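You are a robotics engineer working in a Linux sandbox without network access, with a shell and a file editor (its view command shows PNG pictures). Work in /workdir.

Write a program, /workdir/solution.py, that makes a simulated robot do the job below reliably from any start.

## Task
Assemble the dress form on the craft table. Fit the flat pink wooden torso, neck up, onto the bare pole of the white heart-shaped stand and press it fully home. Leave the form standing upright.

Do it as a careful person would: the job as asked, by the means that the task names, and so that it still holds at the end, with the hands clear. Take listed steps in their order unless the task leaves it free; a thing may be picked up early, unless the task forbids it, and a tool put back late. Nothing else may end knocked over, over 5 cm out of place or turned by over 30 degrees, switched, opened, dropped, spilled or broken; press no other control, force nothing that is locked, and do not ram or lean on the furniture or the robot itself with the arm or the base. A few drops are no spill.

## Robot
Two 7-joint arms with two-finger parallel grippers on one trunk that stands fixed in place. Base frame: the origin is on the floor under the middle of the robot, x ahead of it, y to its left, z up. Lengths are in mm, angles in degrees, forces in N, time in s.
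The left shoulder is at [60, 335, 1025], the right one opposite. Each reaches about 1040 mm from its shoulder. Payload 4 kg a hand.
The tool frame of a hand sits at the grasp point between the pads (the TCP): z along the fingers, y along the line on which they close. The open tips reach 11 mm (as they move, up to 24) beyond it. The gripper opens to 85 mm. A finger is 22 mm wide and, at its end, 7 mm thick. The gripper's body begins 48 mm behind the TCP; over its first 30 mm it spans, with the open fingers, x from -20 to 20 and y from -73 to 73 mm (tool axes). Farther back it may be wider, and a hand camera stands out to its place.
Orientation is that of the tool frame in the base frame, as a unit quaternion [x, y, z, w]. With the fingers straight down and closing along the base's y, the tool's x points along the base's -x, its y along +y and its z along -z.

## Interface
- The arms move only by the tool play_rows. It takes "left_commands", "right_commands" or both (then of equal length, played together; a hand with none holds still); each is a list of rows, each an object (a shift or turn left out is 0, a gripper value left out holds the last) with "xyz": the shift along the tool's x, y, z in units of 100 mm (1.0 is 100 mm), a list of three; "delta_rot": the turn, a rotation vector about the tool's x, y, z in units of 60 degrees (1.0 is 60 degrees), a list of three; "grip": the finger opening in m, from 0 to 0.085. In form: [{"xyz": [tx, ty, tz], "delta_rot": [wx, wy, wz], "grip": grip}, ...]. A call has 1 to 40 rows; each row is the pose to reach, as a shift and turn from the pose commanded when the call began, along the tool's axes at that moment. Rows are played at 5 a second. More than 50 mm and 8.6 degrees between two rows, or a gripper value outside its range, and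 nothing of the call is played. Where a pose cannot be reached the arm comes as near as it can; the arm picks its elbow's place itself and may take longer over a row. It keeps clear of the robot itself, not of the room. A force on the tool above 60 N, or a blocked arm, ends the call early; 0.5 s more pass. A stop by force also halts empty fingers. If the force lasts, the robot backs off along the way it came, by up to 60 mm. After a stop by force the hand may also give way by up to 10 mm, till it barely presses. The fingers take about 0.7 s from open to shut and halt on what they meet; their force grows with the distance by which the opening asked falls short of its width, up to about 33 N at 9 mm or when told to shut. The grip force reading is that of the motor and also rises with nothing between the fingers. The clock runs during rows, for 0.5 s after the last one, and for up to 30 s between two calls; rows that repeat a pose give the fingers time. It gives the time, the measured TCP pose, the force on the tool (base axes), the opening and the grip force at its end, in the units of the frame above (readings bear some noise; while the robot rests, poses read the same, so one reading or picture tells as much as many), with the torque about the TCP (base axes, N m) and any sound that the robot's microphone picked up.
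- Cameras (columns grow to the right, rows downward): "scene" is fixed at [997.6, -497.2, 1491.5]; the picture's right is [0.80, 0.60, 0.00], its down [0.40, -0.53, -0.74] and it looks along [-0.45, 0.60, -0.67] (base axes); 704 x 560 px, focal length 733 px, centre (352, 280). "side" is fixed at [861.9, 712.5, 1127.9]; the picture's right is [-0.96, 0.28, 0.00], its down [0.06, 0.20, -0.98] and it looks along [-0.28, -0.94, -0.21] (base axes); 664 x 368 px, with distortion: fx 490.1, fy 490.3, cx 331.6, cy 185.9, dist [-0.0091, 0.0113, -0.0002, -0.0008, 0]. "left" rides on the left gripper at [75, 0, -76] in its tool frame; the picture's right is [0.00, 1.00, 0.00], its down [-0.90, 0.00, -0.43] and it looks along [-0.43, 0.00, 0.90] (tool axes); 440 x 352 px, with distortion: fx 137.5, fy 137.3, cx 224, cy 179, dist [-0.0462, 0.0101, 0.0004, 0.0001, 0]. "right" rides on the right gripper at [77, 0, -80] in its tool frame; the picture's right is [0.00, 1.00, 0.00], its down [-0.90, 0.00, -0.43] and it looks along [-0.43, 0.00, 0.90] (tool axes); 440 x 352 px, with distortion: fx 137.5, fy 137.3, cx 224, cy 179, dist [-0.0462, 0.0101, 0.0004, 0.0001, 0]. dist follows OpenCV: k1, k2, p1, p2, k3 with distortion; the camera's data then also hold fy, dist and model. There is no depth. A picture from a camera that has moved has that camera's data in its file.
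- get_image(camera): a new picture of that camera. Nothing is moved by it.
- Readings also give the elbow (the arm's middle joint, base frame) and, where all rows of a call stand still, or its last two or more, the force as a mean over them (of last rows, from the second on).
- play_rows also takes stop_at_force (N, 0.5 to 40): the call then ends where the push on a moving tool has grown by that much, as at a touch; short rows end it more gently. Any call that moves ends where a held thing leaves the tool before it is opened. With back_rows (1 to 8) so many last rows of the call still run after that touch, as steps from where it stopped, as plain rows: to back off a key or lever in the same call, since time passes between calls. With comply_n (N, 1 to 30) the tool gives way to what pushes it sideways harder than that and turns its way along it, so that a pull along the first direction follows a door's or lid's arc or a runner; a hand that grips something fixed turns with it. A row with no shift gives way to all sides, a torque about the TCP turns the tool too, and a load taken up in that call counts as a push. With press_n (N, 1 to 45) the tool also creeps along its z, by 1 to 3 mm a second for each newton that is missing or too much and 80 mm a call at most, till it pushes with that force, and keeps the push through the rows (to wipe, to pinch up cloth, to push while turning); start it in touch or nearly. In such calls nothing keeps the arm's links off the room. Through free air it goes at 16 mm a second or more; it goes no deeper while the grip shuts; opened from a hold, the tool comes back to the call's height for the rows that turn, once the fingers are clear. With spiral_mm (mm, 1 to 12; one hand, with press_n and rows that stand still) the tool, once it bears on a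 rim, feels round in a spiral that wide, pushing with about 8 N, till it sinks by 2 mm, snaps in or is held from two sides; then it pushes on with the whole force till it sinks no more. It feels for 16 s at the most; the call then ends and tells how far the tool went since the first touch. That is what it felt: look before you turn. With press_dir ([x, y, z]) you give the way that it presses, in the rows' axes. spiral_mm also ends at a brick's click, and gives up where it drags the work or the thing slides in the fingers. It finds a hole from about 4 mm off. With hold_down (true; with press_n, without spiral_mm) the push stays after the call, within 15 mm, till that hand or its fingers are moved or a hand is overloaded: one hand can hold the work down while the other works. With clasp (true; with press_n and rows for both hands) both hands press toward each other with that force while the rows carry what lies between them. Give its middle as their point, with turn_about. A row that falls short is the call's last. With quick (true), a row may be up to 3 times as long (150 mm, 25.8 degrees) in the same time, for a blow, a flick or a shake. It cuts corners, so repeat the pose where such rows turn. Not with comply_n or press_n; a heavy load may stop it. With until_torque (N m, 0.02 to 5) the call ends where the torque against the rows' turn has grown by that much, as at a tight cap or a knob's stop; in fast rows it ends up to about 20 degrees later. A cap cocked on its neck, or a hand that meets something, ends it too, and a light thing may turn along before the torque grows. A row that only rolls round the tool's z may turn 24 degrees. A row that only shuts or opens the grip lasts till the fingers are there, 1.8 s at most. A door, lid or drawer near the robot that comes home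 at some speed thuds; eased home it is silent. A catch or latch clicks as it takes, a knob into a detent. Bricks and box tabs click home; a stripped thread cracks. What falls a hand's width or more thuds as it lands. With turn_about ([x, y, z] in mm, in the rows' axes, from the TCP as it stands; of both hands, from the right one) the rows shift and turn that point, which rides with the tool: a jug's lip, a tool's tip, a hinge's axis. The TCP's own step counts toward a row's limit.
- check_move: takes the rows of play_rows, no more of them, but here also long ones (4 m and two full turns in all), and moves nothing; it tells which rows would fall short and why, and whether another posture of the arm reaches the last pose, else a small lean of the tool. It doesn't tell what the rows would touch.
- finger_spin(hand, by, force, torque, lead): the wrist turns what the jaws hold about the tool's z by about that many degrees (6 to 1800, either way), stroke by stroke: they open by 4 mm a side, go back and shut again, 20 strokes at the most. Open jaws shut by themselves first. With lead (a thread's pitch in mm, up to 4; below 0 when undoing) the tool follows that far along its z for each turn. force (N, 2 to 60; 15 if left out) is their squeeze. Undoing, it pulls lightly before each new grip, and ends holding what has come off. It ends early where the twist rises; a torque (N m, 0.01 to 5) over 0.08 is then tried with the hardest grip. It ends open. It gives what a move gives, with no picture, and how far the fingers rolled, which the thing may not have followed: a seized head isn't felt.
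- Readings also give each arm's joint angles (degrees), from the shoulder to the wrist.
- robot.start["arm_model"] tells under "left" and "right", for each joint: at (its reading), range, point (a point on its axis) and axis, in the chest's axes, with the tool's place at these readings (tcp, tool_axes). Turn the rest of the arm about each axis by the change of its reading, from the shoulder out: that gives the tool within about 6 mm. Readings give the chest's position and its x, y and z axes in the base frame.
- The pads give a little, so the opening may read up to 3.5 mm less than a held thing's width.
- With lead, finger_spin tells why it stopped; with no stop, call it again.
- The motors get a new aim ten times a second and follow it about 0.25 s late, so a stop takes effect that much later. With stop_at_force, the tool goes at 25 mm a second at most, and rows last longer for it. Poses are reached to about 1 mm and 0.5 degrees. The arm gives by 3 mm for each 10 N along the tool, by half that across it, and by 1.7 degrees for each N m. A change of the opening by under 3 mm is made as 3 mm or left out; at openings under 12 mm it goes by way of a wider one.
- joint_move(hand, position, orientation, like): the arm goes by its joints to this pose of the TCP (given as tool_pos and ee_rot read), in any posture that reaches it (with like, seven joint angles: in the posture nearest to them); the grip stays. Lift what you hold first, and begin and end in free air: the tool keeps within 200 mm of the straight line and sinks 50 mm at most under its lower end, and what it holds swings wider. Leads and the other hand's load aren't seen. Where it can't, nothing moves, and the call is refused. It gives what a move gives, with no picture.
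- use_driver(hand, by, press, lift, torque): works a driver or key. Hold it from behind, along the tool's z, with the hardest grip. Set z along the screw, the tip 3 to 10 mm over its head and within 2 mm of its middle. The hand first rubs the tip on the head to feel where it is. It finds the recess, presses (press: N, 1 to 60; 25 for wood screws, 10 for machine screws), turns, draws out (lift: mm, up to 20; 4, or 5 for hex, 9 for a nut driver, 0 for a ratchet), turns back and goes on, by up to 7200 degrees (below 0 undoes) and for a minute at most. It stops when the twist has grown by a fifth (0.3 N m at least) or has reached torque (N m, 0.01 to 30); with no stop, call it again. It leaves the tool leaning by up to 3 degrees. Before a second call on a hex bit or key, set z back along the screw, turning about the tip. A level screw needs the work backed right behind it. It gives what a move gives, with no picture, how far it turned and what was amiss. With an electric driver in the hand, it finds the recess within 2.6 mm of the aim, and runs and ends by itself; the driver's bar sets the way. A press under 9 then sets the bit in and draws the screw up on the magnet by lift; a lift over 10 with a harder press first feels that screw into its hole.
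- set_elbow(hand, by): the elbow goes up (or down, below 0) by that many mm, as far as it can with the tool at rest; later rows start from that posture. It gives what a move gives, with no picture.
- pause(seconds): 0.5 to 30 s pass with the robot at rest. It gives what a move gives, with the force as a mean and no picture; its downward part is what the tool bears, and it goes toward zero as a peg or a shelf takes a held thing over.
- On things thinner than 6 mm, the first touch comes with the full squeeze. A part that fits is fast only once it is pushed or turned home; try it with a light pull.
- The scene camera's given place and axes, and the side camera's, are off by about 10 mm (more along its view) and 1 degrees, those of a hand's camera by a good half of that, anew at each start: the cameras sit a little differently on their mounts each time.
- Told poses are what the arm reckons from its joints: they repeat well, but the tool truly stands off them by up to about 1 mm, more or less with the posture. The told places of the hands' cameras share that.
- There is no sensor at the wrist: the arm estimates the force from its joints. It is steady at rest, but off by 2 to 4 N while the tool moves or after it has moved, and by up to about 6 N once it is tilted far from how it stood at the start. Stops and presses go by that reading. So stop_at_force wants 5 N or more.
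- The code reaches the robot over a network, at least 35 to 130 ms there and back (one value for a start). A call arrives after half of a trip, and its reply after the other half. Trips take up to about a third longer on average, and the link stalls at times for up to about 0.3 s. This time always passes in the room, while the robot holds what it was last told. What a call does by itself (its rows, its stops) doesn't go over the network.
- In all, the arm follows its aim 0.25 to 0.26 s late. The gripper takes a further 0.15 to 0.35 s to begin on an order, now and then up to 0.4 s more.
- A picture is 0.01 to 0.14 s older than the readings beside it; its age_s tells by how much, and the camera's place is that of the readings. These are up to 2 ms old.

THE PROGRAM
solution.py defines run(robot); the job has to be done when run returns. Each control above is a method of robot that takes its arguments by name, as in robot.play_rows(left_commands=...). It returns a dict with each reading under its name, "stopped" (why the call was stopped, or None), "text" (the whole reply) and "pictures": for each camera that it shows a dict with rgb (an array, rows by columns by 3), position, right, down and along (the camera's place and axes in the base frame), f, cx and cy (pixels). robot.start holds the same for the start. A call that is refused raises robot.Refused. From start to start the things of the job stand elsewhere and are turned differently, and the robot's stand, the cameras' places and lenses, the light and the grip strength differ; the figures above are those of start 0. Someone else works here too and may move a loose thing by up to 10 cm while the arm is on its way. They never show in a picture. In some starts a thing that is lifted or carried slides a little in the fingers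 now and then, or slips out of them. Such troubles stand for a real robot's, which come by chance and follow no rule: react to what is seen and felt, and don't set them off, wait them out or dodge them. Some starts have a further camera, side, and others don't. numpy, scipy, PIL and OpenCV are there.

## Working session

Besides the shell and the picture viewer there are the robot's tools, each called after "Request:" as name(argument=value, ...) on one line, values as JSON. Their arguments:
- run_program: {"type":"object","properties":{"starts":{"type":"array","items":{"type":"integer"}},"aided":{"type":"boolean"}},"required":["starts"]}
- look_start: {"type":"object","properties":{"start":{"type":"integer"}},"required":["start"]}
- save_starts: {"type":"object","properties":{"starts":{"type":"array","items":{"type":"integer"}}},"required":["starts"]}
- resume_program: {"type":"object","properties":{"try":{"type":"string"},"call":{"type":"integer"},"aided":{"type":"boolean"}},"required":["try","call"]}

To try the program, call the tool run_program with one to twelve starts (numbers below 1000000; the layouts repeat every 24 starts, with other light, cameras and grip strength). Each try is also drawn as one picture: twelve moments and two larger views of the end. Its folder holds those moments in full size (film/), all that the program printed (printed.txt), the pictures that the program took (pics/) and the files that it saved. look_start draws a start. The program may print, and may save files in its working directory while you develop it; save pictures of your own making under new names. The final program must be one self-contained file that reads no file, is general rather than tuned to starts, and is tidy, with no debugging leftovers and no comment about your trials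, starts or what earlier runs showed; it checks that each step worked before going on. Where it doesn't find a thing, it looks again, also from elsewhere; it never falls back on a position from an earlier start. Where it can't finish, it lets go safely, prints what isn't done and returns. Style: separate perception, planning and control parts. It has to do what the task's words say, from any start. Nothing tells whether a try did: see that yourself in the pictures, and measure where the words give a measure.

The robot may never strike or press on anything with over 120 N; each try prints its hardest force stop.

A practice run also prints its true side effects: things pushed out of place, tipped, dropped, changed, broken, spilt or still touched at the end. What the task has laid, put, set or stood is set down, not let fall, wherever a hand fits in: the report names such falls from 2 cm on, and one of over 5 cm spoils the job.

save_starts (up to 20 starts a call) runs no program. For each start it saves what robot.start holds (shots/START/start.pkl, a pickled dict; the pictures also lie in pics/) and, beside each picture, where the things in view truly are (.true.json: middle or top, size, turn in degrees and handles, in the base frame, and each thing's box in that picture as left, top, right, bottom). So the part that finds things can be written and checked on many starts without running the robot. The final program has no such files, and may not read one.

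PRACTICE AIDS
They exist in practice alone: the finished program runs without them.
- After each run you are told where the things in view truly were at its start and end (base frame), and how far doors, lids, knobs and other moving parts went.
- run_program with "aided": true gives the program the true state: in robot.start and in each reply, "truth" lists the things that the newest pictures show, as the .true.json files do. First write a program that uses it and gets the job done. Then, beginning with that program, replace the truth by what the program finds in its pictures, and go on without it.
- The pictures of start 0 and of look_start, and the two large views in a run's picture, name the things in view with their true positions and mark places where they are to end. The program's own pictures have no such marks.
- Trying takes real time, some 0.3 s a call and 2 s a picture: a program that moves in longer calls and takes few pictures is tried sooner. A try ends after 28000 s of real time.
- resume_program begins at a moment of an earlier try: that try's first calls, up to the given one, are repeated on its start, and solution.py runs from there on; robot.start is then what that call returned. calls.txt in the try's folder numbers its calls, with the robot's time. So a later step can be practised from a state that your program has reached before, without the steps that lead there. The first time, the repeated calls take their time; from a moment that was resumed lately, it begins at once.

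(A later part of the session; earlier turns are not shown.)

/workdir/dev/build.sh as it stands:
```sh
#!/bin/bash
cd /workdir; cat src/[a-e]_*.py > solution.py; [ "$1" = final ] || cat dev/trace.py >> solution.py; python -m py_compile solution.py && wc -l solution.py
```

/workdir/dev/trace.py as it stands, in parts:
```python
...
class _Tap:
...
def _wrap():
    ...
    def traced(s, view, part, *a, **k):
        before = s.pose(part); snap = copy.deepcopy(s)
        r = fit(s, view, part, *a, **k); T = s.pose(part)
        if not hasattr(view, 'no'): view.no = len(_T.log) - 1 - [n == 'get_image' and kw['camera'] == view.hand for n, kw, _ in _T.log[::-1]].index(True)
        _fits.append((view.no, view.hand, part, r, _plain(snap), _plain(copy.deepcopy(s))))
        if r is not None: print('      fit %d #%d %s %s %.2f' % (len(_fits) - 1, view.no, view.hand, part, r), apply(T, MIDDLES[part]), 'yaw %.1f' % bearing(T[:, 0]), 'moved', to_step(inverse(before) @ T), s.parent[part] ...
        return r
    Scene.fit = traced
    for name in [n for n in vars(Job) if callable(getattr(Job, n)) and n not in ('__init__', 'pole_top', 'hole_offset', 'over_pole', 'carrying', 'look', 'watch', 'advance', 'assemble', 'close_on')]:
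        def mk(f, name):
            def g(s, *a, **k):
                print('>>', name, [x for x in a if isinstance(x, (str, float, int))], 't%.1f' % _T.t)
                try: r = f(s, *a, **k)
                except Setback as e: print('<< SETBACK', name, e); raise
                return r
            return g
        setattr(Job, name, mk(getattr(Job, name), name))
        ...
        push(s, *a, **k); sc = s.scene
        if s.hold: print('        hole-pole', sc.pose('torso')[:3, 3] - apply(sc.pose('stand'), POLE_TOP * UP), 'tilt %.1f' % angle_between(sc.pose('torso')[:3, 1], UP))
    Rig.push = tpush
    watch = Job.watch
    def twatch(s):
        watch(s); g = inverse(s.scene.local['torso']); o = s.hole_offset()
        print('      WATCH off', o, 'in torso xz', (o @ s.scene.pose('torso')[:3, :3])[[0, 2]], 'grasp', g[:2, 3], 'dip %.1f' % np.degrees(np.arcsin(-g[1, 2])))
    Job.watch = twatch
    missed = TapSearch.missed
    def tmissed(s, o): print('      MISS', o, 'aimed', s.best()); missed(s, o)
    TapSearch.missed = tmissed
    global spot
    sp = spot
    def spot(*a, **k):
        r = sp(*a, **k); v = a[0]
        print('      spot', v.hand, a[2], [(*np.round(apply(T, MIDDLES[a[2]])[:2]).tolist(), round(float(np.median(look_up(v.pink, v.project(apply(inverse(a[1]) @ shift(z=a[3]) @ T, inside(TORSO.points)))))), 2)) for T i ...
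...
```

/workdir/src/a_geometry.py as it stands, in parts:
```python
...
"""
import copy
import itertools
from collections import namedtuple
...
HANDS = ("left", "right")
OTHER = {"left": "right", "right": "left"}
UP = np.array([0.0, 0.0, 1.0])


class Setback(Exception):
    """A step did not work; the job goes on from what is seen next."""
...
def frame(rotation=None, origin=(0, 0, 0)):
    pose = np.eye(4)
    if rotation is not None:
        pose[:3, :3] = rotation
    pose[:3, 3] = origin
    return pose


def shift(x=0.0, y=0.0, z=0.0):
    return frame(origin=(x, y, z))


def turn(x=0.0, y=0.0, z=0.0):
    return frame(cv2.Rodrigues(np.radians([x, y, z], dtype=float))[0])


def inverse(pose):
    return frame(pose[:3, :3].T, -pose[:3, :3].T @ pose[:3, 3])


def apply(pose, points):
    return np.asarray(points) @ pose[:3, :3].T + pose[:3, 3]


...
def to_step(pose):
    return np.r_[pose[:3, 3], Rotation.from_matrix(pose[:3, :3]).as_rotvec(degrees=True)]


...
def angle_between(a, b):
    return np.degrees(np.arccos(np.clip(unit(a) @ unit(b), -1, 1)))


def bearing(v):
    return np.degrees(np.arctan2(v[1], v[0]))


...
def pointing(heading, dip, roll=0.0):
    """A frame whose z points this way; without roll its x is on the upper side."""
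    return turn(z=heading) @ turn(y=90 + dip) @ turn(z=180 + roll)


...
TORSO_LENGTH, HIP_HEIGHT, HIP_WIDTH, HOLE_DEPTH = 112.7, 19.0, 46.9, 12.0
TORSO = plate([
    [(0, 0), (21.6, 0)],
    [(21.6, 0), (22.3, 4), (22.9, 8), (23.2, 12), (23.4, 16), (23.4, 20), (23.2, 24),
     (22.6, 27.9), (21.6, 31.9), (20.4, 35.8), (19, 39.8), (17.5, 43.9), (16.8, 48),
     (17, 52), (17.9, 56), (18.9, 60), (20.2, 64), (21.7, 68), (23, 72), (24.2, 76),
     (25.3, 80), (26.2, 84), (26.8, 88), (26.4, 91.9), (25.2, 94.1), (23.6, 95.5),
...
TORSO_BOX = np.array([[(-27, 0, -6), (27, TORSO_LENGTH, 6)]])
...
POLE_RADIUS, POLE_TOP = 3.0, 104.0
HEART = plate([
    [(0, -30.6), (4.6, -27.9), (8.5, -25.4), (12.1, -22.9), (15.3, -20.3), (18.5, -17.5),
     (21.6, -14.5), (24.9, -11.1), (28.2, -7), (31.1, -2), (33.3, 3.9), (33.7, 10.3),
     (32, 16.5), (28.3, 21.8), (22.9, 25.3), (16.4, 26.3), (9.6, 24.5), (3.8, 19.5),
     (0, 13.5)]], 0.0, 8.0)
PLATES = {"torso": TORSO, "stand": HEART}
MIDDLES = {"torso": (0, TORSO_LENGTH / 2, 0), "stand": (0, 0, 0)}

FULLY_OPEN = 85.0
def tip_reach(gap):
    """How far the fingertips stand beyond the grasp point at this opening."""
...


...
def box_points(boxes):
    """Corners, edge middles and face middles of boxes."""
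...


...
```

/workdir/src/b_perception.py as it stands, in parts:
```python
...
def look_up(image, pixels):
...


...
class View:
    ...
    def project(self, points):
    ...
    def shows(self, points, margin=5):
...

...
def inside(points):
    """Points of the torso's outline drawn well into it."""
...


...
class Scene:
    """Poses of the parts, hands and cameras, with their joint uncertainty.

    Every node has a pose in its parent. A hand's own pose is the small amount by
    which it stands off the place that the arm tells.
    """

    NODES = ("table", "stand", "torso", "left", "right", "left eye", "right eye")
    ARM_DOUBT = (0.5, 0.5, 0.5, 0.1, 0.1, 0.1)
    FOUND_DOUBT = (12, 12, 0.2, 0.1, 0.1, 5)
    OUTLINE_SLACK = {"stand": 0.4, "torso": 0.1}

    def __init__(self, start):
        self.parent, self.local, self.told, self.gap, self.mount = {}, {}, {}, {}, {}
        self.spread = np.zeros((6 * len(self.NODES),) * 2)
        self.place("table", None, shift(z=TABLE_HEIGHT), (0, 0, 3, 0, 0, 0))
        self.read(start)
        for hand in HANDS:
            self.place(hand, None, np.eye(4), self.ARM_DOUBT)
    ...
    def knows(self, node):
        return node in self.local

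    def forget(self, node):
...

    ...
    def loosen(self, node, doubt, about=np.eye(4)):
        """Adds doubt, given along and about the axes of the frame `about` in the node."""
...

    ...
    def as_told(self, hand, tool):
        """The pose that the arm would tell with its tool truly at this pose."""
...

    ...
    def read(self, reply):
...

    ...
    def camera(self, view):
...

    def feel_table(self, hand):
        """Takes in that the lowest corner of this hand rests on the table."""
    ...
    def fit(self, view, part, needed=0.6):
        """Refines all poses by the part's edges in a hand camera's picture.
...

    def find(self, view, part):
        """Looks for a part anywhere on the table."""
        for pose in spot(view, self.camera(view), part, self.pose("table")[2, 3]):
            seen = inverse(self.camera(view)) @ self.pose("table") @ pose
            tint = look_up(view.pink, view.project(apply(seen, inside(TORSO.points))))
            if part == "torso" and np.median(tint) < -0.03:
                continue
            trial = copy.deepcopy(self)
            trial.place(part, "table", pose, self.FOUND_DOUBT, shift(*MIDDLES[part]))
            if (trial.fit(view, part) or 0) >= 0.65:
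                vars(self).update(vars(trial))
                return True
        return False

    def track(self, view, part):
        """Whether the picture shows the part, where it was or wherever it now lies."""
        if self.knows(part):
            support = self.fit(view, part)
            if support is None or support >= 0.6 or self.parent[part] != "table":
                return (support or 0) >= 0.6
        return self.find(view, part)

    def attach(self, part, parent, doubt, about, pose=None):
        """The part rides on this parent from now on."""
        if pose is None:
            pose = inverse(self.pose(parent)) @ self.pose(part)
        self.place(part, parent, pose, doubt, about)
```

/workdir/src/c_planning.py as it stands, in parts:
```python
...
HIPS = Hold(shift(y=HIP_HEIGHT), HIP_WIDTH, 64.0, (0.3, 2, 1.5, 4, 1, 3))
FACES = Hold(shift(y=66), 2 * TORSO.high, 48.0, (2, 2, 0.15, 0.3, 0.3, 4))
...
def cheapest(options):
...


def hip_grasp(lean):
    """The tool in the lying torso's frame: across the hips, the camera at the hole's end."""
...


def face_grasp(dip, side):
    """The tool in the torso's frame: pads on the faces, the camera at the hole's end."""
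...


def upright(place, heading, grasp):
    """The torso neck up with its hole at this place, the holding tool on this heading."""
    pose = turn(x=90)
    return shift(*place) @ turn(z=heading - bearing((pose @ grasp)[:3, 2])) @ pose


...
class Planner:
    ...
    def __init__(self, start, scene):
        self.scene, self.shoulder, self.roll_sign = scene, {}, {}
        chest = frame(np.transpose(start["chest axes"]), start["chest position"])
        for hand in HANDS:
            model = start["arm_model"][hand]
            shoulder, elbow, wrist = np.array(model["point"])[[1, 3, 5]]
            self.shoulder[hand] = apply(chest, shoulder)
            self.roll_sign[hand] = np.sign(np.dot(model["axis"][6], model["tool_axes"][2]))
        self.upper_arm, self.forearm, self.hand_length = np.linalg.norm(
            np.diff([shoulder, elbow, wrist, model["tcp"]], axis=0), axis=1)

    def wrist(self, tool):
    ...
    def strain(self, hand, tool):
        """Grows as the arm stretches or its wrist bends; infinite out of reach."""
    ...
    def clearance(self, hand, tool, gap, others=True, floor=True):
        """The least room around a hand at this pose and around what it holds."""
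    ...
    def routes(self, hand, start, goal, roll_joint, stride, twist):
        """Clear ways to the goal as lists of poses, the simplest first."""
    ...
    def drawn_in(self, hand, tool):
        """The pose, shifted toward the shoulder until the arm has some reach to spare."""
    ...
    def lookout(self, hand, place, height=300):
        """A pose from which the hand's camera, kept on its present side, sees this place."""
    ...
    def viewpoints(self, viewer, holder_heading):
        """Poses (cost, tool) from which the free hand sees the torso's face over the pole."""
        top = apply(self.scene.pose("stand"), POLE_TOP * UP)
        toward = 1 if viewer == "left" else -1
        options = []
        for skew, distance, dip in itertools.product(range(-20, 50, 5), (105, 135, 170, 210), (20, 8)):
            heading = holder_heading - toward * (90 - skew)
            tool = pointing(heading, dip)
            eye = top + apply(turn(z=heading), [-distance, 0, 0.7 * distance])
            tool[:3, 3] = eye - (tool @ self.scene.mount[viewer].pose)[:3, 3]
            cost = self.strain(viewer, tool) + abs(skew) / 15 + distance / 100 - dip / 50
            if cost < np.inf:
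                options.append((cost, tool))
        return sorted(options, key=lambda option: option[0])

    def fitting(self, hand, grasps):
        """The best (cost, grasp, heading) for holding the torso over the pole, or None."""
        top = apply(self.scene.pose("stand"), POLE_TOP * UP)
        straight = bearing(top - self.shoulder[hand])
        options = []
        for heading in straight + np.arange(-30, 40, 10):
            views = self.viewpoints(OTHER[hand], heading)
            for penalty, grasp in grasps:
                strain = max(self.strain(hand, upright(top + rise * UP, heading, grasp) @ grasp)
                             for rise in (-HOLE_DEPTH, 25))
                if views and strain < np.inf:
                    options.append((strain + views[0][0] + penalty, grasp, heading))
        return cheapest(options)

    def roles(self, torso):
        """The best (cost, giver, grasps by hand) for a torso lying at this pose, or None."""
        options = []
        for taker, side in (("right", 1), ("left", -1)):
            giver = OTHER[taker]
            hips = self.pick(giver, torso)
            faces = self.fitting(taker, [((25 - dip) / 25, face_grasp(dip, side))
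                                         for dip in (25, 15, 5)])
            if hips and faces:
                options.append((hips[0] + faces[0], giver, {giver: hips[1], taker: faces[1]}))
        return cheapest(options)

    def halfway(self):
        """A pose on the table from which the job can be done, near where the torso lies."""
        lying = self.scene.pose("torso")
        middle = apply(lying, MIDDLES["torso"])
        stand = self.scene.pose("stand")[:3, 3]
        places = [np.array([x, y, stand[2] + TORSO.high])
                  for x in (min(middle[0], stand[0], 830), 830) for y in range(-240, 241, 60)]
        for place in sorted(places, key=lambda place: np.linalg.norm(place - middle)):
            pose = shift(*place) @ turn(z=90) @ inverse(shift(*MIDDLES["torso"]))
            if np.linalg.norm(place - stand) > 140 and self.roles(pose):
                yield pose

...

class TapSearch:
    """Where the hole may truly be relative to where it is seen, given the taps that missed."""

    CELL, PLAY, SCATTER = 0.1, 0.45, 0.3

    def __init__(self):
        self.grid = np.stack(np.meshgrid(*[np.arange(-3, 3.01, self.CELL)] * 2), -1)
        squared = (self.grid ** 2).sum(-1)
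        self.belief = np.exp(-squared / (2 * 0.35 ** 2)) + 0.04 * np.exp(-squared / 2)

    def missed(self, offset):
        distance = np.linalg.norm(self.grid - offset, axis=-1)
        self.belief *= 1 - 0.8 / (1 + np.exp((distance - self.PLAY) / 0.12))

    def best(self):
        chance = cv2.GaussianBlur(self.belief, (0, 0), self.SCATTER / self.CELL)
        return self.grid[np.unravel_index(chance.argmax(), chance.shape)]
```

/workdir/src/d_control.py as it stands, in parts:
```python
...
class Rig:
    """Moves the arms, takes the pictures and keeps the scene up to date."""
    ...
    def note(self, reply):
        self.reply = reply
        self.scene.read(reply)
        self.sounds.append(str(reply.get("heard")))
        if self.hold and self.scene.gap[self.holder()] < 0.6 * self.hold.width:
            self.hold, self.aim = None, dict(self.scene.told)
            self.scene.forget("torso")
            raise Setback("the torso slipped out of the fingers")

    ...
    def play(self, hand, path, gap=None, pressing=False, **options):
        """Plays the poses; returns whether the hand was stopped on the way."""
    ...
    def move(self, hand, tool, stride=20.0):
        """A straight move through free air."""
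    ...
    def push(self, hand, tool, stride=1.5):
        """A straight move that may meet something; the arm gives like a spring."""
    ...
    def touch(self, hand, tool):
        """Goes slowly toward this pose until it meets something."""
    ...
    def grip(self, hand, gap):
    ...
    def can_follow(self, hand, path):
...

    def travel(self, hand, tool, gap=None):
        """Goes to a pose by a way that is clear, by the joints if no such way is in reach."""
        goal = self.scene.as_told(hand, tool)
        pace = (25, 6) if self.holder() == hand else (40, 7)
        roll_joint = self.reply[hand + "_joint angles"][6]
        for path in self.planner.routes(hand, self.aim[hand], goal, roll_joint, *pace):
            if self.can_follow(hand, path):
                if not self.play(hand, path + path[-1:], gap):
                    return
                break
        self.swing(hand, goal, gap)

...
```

View /tmp/a.png

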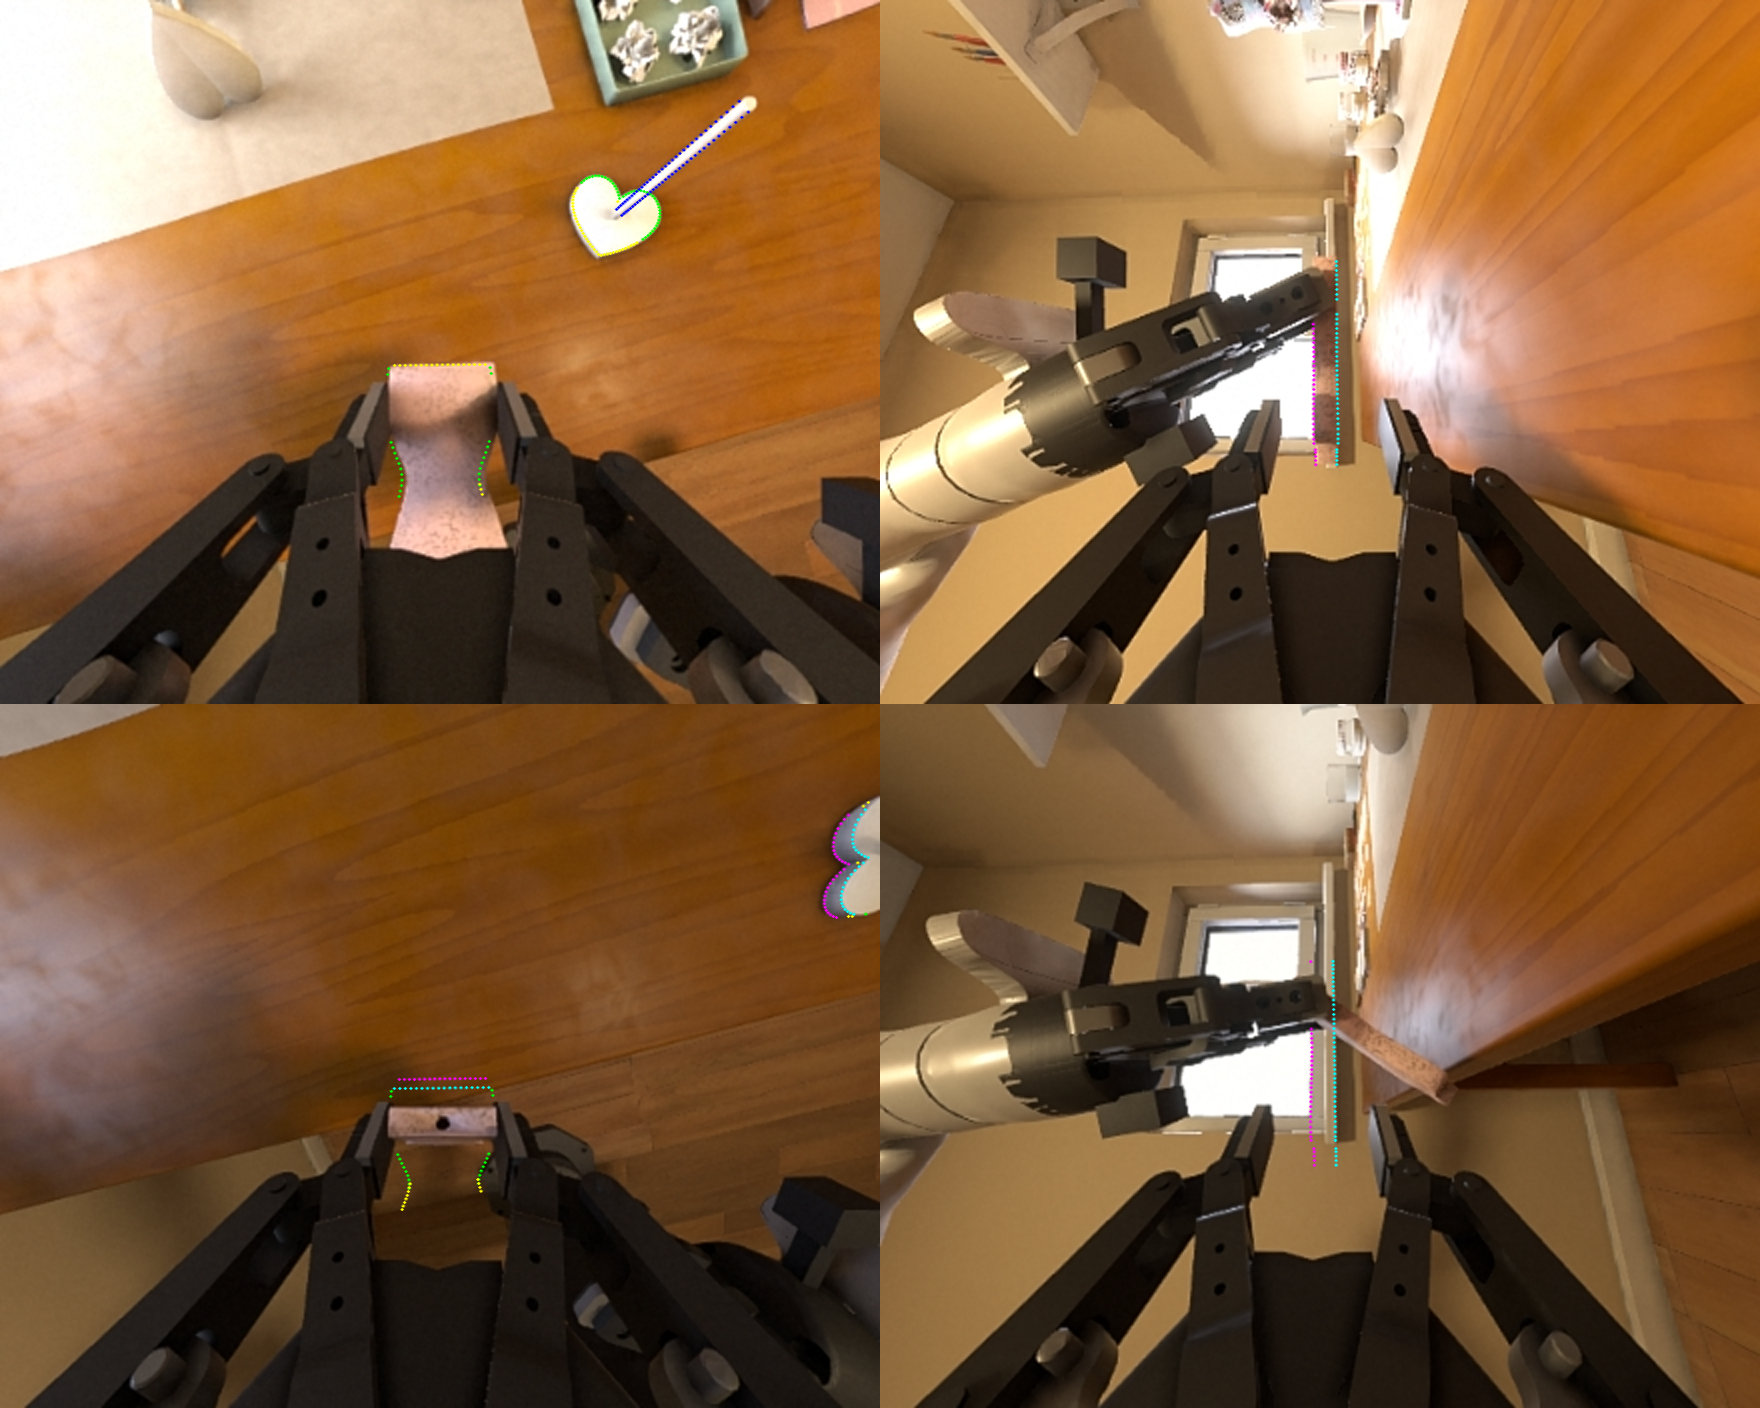

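```bash
cd /workdir; cp -r src src_v1; python - <<'E'
p='src/a_geometry.py'; s=open(p).read()
s=s.replace('''OTHER = {"left": "right", "right": "left"}
''','''OTHER = {"left": "right", "right": "left"}
SIDE = {"left": 1, "right": -1}
''')
s=s.replace('''PLATES = {"torso": TORSO, "stand": HEART}
''','''SEATED = shift(z=POLE_TOP - HOLE_DEPTH) @ turn(x=90)        # the torso in the stand's frame
PLATES = {"torso": TORSO, "stand": HEART}
''')
open(p,'w').write(s)

p='src/b_perception.py'; s=open(p).read()
old=s[s.index('    def find(self'):s.index('    def track(self')]
new='''    def find(self, view, part):
        """Looks for a part anywhere on the table, and for the torso on the pole as well."""
        guesses = [("table", pose, self.LYING_DOUBT)
                   for pose in spot(view, self.camera(view), part, self.pose("table")[2, 3])]
        if part == "torso" and self.knows("stand"):
            guesses += [("stand", turn(z=yaw) @ SEATED, self.SEATED_DOUBT)
                        for yaw in range(0, 180, 20)]
        for parent, pose, doubt in guesses:
            seen = inverse(self.camera(view)) @ self.pose(parent) @ pose
            tint = look_up(view.pink, view.project(apply(seen, inside(TORSO.points))))
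            if part == "torso" and np.median(tint) < -0.03:
                continue
            trial = copy.deepcopy(self)
            trial.place(part, parent, pose, doubt, shift(*MIDDLES[part]))
            if (trial.fit(view, part) or 0) >= self.CONVINCING[part]:
                vars(self).update(vars(trial))
                return True
        return False

'''
s=s.replace(old,new)
s=s.replace('''    FOUND_DOUBT = (12, 12, 0.2, 0.1, 0.1, 5)
''','''    LYING_DOUBT = (12, 12, 0.2, 0.1, 0.1, 5)
    SEATED_DOUBT = (1, 3, 1, 1, 8, 1)
    CONVINCING = {"stand": 0.65, "torso": 0.75}
''')
s=s[:s.index('    def attach(self')].rstrip()+'\n\n\n'
open(p,'w').write(s)

p='src/c_planning.py'; s=open(p).read()
s=s[:s.index('class TapSearch')]+'''def tap_offsets():
    """Where to try for the hole: where it is seen, then on rings around that."""
    rings = ((0, 2), (0.5, 6), (0, 1), (1.0, 10))
    return [apply(turn(z=360 * k / count), [radius, 0, 0])
            for radius, count in rings for k in range(count)]


'''
s=s.replace('''        self.scene, self.shoulder, self.roll_sign = scene, {}, {}
''','''        self.scene, self.shoulder, self.roll_sign = scene, {}, {}
        self.inland = None      # an x at which the torso is known to lie safely on the table
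''')
s=s.replace('''        toward = 1 if viewer == "left" else -1
''','').replace('toward * (90 - skew)','SIDE[viewer] * (90 - skew)')
s=s.replace('''        for taker, side in (("right", 1), ("left", -1)):
            giver = OTHER[taker]
''','''        for giver in HANDS:
            taker = OTHER[giver]
''').replace('face_grasp(dip, side))\n','face_grasp(dip, SIDE[giver]))\n')
old=s[s.index('    def halfway'):s.index('def tap_offsets')]
new='''    def resting_place(self, hand):
        """A pose on the table where this hand can lay the torso and the job can go on from."""
        middle = apply(self.scene.pose("torso"), MIDDLES["torso"])
        stand = self.scene.pose("stand")[:3, 3]
        places = [np.array([self.inland + x, y, stand[2] + TORSO.high])
                  for x in (0, 25) for y in range(-240, 241, 60)]
        for place in sorted(places, key=lambda place: np.linalg.norm(place - middle)):
            pose = flat(place, 90)
            if np.linalg.norm(place - stand) > 140 and self.pick(hand, pose) and self.roles(pose):
                return pose
        return None

    def meeting(self, grasps):
        """Where the torso is held flat and low over the table while it changes hands."""
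        scene = self.scene
        torso, stand = apply(scene.pose("torso"), MIDDLES["torso"]), scene.pose("stand")[:3, 3]
        options = []
        for x, y, rise, yaw in itertools.product(range(-30, 100, 20), range(-300, 301, 40),
                                                 (92, 185), range(30, 151, 15)):
            pose = flat((self.inland + x, y, stand[2] + rise), yaw)
            cost = (sum(self.strain(hand, pose @ grasp) for hand, grasp in grasps.items())
                    + abs(x - 50) / 100 + abs(y - torso[1]) / 400 + rise / 80)
            left, right = (self.wrist(pose @ grasps[hand]) for hand in HANDS)
            if cost < np.inf and left[1] - right[1] > 220:
                options.append((cost, pose))
        for _, pose in sorted(options, key=lambda option: option[0]):
            room = [self.clearance(hand, pose @ grasp @ shift(z=-back), HIPS.opening, False, False)
                    for hand, grasp in grasps.items() for back in (0, 40, 80)]
            if min(room) > 25:
                return pose
        raise Setback("no room to pass the torso from hand to hand")


'''
s=s.replace(old,new)
s=s.replace('''def upright(''','''def flat(middle, yaw):
    """The torso face up with its middle at this place."""
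    return shift(*middle) @ turn(z=yaw) @ inverse(shift(*MIDDLES["torso"]))


def upright(''')
open(p,'w').write(s)

p='src/d_control.py'; s=open(p).read()
s=s[:s.index('    def travel(self')]+'''    def steer(self, hand, goal, gap):
        """Follows a clear way to a told pose, if the arm's posture allows one."""
        pace = (25, 6) if self.holder() == hand else (40, 7)
        roll_joint = self.reply[hand + "_joint angles"][6]
        for path in self.planner.routes(hand, self.aim[hand], goal, roll_joint, *pace):
            if self.can_follow(hand, path):
                if not self.play(hand, path + path[-1:], gap):
                    return True
                if self.reply["stopped"]:
                    raise Setback(f"the {hand} hand met something on its way")
                break
        return False

    def swing(self, hand, goal):
        """Goes to a told pose by the joints, in whatever posture reaches it."""
        try:
            self.note(self.robot.joint_move(
                hand=hand, position=list(goal[:3, 3]),
                orientation=list(Rotation.from_matrix(goal[:3, :3]).as_quat())))
        except self.robot.Refused:
            return False
        self.aim[hand] = self.scene.told[hand]
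        return True

    def travel(self, hand, tool, gap=None):
        """Goes to a pose; if need be, the arm changes its posture well above the table."""
        goal = self.scene.as_told(hand, tool)
        if self.planner.clearance(hand, tool, self.scene.gap[hand]) < 3:
            raise Setback(f"there is no room where the {hand} hand has to go")
        if self.steer(hand, goal, gap):
            return
        high = self.scene.pose("table")[2, 3] + 290
        start, end = (self.planner.drawn_in(hand, shift(z=max(0, high - pose[2, 3])) @ pose)
                      for pose in (self.aim[hand], goal))
        self.steer(hand, start, gap)
        if not (self.aim[hand][2, 3] > high - 110 and self.swing(hand, end)
                and self.steer(hand, goal, gap)):
            raise Setback(f"the {hand} arm finds no way")


'''
s=s.replace('''        if self.hold and self.scene.gap[self.holder()] < 0.6 * self.hold.width:
''','''        if self.hold and (self.scene.gap[self.holder()] < 0.6 * self.hold.width
                          or "left the tool" in str(reply["stopped"])):
''')
open(p,'w').write(s)
E
cat > src/e_task.py <<'E'
# ---------------------------------------------------------------------- task

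class Job:
    """The steps of the assembly; each checks its outcome and raises Setback if it failed."""

    PRESS_FORCE, NECK_FORCE, FIRM = 20.0, 32.0, 14.0
    SEARCH_PLACES = ((800, 170), (960, 130), (690, 140), (850, 400))
    MOST_SETBACKS, MOST_IN_A_ROW = 16, 5

    def __init__(self, robot):
        self.rig = Rig(robot)
        self.scene, self.planner = self.rig.scene, self.rig.planner
        self.grasps = {}            # by hand, for passing the torso over
        self.pressed_home = False

    def pole_top(self):
        return apply(self.scene.pose("stand"), POLE_TOP * UP)

    def torso_middle(self):
        return apply(self.scene.pose("torso"), MIDDLES["torso"])

    def hole_offset(self):
        """Where the mouth of the hole is, from the top of the pole."""
        return self.scene.pose("torso")[:3, 3] - self.pole_top()

    def grasp(self):
        """The holding tool in the torso's frame."""
        return inverse(self.scene.local["torso"])

    def look(self, hand, parts=("stand", "torso")):
        """Takes a picture; returns which of the parts it shows."""
        view = self.rig.view(hand)
        return {part for part in parts if self.scene.track(view, part)}

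    def step_aside(self, hand, *places):
        """Takes a free hand up and out of the way of work at these places."""
        side, tool = SIDE[hand], self.scene.pose(hand)
        beyond = max(side * place[1] for place in places) + 230
        if side * tool[1, 3] < beyond or tool[2, 3] < self.pole_top()[2] + 60:
            place = (min(place[0] for place in places), side * beyond)
            self.rig.travel(hand, self.planner.lookout(hand, place), FULLY_OPEN)

    # Getting the torso into the hand that fits it

    def survey(self):
        """Looks over the table from more and more places until both parts are found."""
        seen = set()
        for x, y in self.SEARCH_PLACES:
            for hand in HANDS:
                self.rig.travel(hand, self.planner.lookout(hand, (x, SIDE[hand] * y)), FULLY_OPEN)
                seen |= self.look(hand)
            if len(seen) == 2:
                return
        raise Setback("cannot find the " + " or the ".join({"stand", "torso"} - seen))

    def close_on(self, hand, hold, grasp):
        """Shuts the fingers; backs out if the torso is not between them as planned."""
        if abs(self.rig.grip(hand, 0) - hold.width) > 4:
            self.rig.grip(hand, hold.opening)
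            self.rig.move(hand, self.scene.pose(hand) @ shift(z=-70))
            raise Setback("the fingers did not close on the torso")
        self.scene.place("torso", hand, inverse(grasp), hold.doubt, hold.place)
        self.rig.hold = hold

    def hover(self, hand):
        """Comes down over the lying torso, looking again at each stop; returns the grasp."""
        for back in (110, 40, 40, 40):
            before = self.scene.pose("torso")
            plan = self.planner.pick(hand, before)
            if plan is None:
                raise Setback("the torso is out of reach")
            self.rig.travel(hand, before @ plan[1] @ shift(z=-back), HIPS.opening)
            if "torso" not in self.look(hand):
                raise Setback("the torso is not where it was")
            moved = to_step(inverse(before) @ self.scene.pose("torso"))
            if back < 50 and np.abs(moved).max() < 5:
                return plan[1]
        raise Setback("the torso does not lie still")

    def pick(self, hand):
        """Lifts the torso off the table by its hips."""
        rig, scene = self.rig, self.scene
        self.step_aside(OTHER[hand], self.torso_middle())
        grasp = self.hover(hand)
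        tool = scene.pose("torso") @ grasp
        rig.move(hand, tool @ shift(z=-14))
        rig.touch(hand, shift(z=-12) @ tool @ shift(z=-3))
        if not -11 < scene.pose(hand)[2, 3] - tool[2, 3] < 3:
            rig.move(hand, tool @ shift(z=-70))
            raise Setback("the fingers did not come down on the table")
        scene.feel_table(hand)
        growth = tip_reach(HIP_WIDTH) - tip_reach(scene.gap[hand])
        rig.move(hand, shift(z=scene.pose(hand)[2, 3] + growth - tool[2, 3]) @ tool)
        self.close_on(hand, HIPS, grasp)
        rig.move(hand, shift(z=30) @ scene.pose(hand), 12)

    def release(self, hand):
        """Lowers the hand until it or the torso rests on the table, and lets go."""
        rig, scene = self.rig, self.scene
        height = apply(scene.pose("torso"), box_points(TORSO_BOX))[:, 2].min()
        rig.touch(hand, shift(z=scene.pose("table")[2, 3] - height - 8) @ scene.pose(hand))
        opening, rig.hold = rig.hold.opening, None
        scene.forget("torso")
        rig.grip(hand, opening)
        rig.move(hand, shift(z=10) @ scene.pose(hand) @ shift(z=-80))

    def lay_down(self, hand, torso):
        """Lays the torso down by its hips, trailing its neck in case that has sagged."""
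        self.step_aside(OTHER[hand], torso[:3, 3], self.torso_middle())
        self.rig.travel(hand, torso @ shift(y=35, z=80) @ self.grasp())
        self.rig.move(hand, torso @ shift(z=12) @ self.grasp(), 6)
        self.release(hand)

    def fetch(self):
        """Finds both parts and picks the torso up, first laying it elsewhere if need be."""
        scene, planner = self.scene, self.planner
        self.survey()
        if scene.parent["torso"] == "stand":
            return
        planner.inland = planner.inland or self.torso_middle()[0]
        plan = planner.roles(scene.pose("torso"))
        if plan:
            _, giver, self.grasps = plan
            return self.pick(giver)
        for hand in HANDS:
            place = planner.pick(hand, scene.pose("torso")) and planner.resting_place(hand)
            if place is not None:
                self.pick(hand)
                return self.lay_down(hand, place)
        raise Setback("the parts are out of reach")

    def pass_over(self, hold):
        """The free hand takes the torso with this hold, then the other lets go."""
        rig, scene, giver = self.rig, self.scene, self.rig.holder()
        taker = OTHER[giver]
        grasp = self.grasps[taker]
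        meeting = self.planner.meeting({giver: self.grasp(), taker: grasp})
        self.step_aside(taker, meeting[:3, 3], self.torso_middle())
        rig.travel(giver, meeting @ self.grasp())
        scene.loosen("torso", rig.hold.doubt, rig.hold.place)
        if "torso" not in self.look(giver) and hold is FACES:
            raise Setback("the torso has turned in the fingers")
        rig.travel(taker, shift(z=60) @ meeting @ grasp @ shift(z=-100), hold.opening)
        self.look(taker, ["torso"])
        rig.travel(taker, scene.pose("torso") @ grasp @ shift(z=-55))
        rig.move(taker, scene.pose("torso") @ grasp, 12)
        self.close_on(taker, hold, grasp)
        rig.grip(giver, FULLY_OPEN)
        rig.move(giver, scene.pose(giver) @ shift(z=-70))
        self.look(giver)

    # Fitting it

    def over_pole(self, heading, rise, offset=(0, 0, 0)):
        """The tool's pose with the torso neck up, its hole this far from the pole's top."""
        return upright(self.pole_top() + rise * UP + offset, heading, self.grasp()) @ self.grasp()

    def present(self):
        """Brings the torso neck up over the pole, and the free hand's camera beside it."""
        rig, scene, holder = self.rig, self.scene, self.rig.holder()
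        viewer = OTHER[holder]
        for _ in range(4):
            plan = self.planner.fitting(holder, [(0, self.grasp())])
            if plan is None:
                raise Setback("the stand is out of reach with this grasp")
            heading, top = plan[2], self.pole_top()
            self.step_aside(viewer, top, self.torso_middle())
            above = self.over_pole(heading, 25)
            rise = max(above[2, 3] - scene.pose(holder)[2, 3], 0)
            rig.move(holder, shift(z=rise) @ scene.pose(holder), 15)
            rig.travel(holder, above)
            tool = self.planner.viewpoint(viewer, heading)
            rig.travel(viewer, shift(z=70) @ tool @ shift(z=-70), FULLY_OPEN)
            scene.loosen("stand", (2, 2, 0, 0, 0, 2))
            if not self.look(viewer, ["stand"]):
                self.seek_stand(viewer)
            elif np.linalg.norm(self.pole_top() - top) < 10:
                rig.move(viewer, tool)
                return heading
        raise Setback("the stand does not stay in its place")

    def seek_stand(self, hand):
        """Looks round the stand's last place, from high above the held torso."""
        for offset in ((0, 60), (0, -60), (-100, 0), (100, 0), (0, 200), (0, -200)):
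            tool = self.planner.lookout(hand, self.pole_top()[:2] + offset, 380)
            if self.planner.clearance(hand, tool, FULLY_OPEN) > 25:
                self.rig.travel(hand, tool)
                if self.look(hand, ["stand"]):
                    return
        raise Setback("cannot find the stand")

    def watch(self):
        """Measures the hole against the pole anew, with each hand's camera across the other's."""
        scene, holder, top = self.scene, self.rig.holder(), self.pole_top()
        scene.loosen("torso", (1.5, 1.5, 0.3, 0.1, 0.1, 2.5), FACES.place)
        scene.loosen("stand", (1.5, 1.5, 0, 0, 0, 1))
        scene.place(OTHER[holder], None, np.eye(4), (1, 1, 1, 0.3, 0.3, 0.3))
        across, along = self.rig.view(OTHER[holder]), self.rig.view(holder)
        if not scene.track(across, "stand") or np.linalg.norm(self.pole_top() - top) > 15:
            raise Setback("the stand is not where it was")
        if not scene.track(across, "torso"):
            scene.loosen("torso", (5, 5, 0, 0, 0, 12), FACES.place)
            if not scene.track(across, "torso"):
                raise Setback("the torso is not in the fingers as it was")
        for part in ("stand", "torso"):
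            scene.fit(along, part)

    def tap(self, heading, offset):
        """Lowers the torso lightly; returns whether the pole slid into the hole."""
        rig, holder = self.rig, self.rig.holder()
        rig.move(holder, self.over_pole(heading, 2.5, offset), 3)
        for depth in (3, 6, 9):
            rig.push(holder, self.over_pole(heading, -depth, offset))
            if self.hole_offset()[2] > 1.6 - depth:
                return False
        self.watch()
        return self.hole_offset()[2] < -6 and np.linalg.norm(self.hole_offset()[:2]) < 1.8

    def thread(self, heading):
        """Gets the pole into the hole, measuring before each try."""
        rig, holder = self.rig, self.rig.holder()
        self.watch()
        rig.move(holder, self.over_pole(heading, 6), 6)
        for offset in tap_offsets():
            self.watch()
            if self.tap(heading, apply(turn(z=heading), offset)):
                return
            rig.push(holder, shift(z=5 - self.hole_offset()[2]) @ self.scene.pose(holder), 3)
        raise Setback("the pole does not find the hole")

    def press(self, hand, limit):
        """Pushes straight down, firmly past the fit's snap or up to the limit; eases off."""
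        rig = self.rig
        heard, start, rest = len(rig.sounds), self.scene.pose(hand), rig.force(hand)[2]
        for travel in np.arange(12, limit + 14, 4):
            rig.push(hand, shift(z=-travel) @ start)
            self.pressed_home = any("snap" in s or "click" in s for s in rig.sounds[heard:])
            sunk = start[2, 3] - self.scene.pose(hand)[2, 3]
            force = rig.force(hand)[2] - rest
            if force > (self.FIRM if self.pressed_home else limit) or sunk > 10:
                break
        rig.push(hand, shift(z=-sunk) @ start, 4)
        return force

    def fit_torso(self):
        """Sets the torso on the pole, presses it home and lets go."""
        rig, scene, holder = self.rig, self.scene, self.rig.holder()
        heading = self.present()
        self.thread(heading)
        seated = upright(self.pole_top() - HOLE_DEPTH * UP, heading, self.grasp())
        scene.place("torso", "stand", inverse(scene.pose("stand")) @ seated, scene.SEATED_DOUBT)
        rig.hold = None
        self.press(holder, self.PRESS_FORCE)
        rig.grip(holder, FACES.opening)
        rig.move(holder, scene.pose(holder) @ shift(z=-70), 12)

    def press_neck(self):
        """Presses on the neck with the side of the closed fingers, which cannot slip off it."""
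        rig = self.rig
        neck = apply(self.scene.pose("torso"), [0, TORSO_LENGTH, 0])
        hand, tool = self.planner.neck_press(neck)
        self.step_aside(OTHER[hand], neck)
        rig.travel(hand, shift(z=20) @ tool, 0)
        rig.move(hand, shift(z=2) @ tool, 5)
        if self.press(hand, self.NECK_FORCE) > self.NECK_FORCE - 4:
            self.pressed_home = True
        rig.move(hand, shift(z=20) @ tool, 5)
        rig.move(hand, shift(z=20) @ tool @ shift(z=-90))

    def inspect(self):
        """Whether the form stands upright with the torso home on its pole."""
        scene = self.scene
        scene.loosen("stand", (2, 2, 0, 0, 0, 2))
        seen = self.look("left") | self.look("right")
        if (len(seen) < 2 or self.hole_offset()[2] > -8
                or angle_between(scene.pose("torso")[:3, 1], UP) > 8):
            scene.forget("torso")
            raise Setback("the torso is not seen on the pole")
        return self.pressed_home

    # The whole job

    def put_back(self):
        """Lays a held torso flat on the table again."""
        rig, holder = self.rig, self.rig.holder()
        if rig.hold is FACES:
            rig.move(holder, shift(z=25) @ self.scene.pose(holder), 8)
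            self.grasps = {holder: face_grasp(15, -SIDE[holder]), OTHER[holder]: hip_grasp(15)}
            self.pass_over(HIPS)
        place = self.planner.resting_place(rig.holder())
        if place is None:
            raise Setback("no place to lay the torso down")
        self.lay_down(rig.holder(), place)

    def withdraw(self):
        for hand in HANDS:
            tool = shift(z=40) @ self.scene.pose(hand) @ shift(z=-60)
            with contextlib.suppress(Setback):
                self.rig.move(hand, self.planner.drawn_in(hand, tool))

    def advance(self, setbacks_in_a_row):
        """Does the next step that the state of things calls for; returns whether all is done."""
        if self.rig.hold and setbacks_in_a_row >= 2:
            self.put_back()
        elif self.rig.hold is FACES:
            self.fit_torso()
        elif self.rig.hold is HIPS:
            self.pass_over(FACES)
        elif self.scene.parent.get("torso") != "stand":
            self.fetch()
        elif self.inspect():
            return True
        else:
            self.press_neck()
        return False

    def assemble(self):
        """Works until the form is seen assembled or the setbacks pile up; returns which."""
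        setbacks = in_a_row = 0
        for _ in range(4 * self.MOST_SETBACKS):
            try:
                if self.advance(in_a_row):
                    return True
                in_a_row = 0
            except Setback as setback:
                print("Setback:", setback)
                setbacks, in_a_row = setbacks + 1, in_a_row + 1
                if setbacks >= self.MOST_SETBACKS or in_a_row >= self.MOST_IN_A_ROW:
                    break
        return False

    def let_go(self):
        """Sets a held torso down, in a good place if there is one, and clears the hands."""
        with contextlib.suppress(Setback):
            if self.rig.hold:
                self.put_back()
        with contextlib.suppress(Setback):
            if self.rig.hold:
                self.release(self.rig.holder())
        self.withdraw()


def run(robot):
    job = Job(robot)
    done = job.assemble()
    job.let_go()
    print("The dress form is assembled." if done else
          "Not done: the torso is not pressed home on the stand's pole.")
E
python - <<'E'
p='/workdir/src/a_geometry.py'; s=open(p).read()
s=s.replace('import copy\n','import contextlib\nimport copy\n'); open(p,'w').write(s)
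p='/workdir/src/c_planning.py'; s=open(p).read()
s=s.replace('''    def fitting(self''','''    def viewpoint(self, viewer, holder_heading):
        """The best of these poses that is clear of the other hand as it now stands."""
        for _, tool in self.viewpoints(viewer, holder_heading):
            if self.clearance(viewer, tool, FULLY_OPEN) > 25:
                return tool
        raise Setback("no place from which to see the hole and the pole")

    def neck_press(self, neck):
        """The hand and its pose that lay the side of the closed fingers on the neck."""
        options = []
        for hand, dip, roll in itertools.product(HANDS, (3, 10), (0, 180)):
            heading = bearing(neck - self.shoulder[hand])
            tool = (shift(*neck) @ pointing(heading, dip) @ shift(x=11, z=6 - tip_reach(0))
                    @ turn(z=roll))
            turning = angle_between(tool[:3, 0], self.scene.pose(hand)[:3, 0])
            options.append((self.strain(hand, tool) + dip / 20 + turning / 90, hand, tool))
        return cheapest(options)[1:]

    def fitting(self''')
open(p,'w').write(s)
p='/workdir/dev/trace.py'; s=open(p).read()
old=s[s.index("    missed = TapSearch"):s.index("    global spot")]
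s=s.replace(old,'''    tap = Job.tap
    def ttap(s, h, o):
        r = tap(s, h, o)
        if not r: print('      MISS', s.hole_offset(), 'aimed', o)
        return r
    Job.tap = ttap
''').replace("'carrying', 'look'","'grasp', 'torso_middle', 'tap', 'hover', 'look'")
open(p,'w').write(s)
E
dev/build.sh; python -m pyflakes solution.py 2>&1 | head
```

```text
1415 solution.py
python3.13: No module named pyflakes
```

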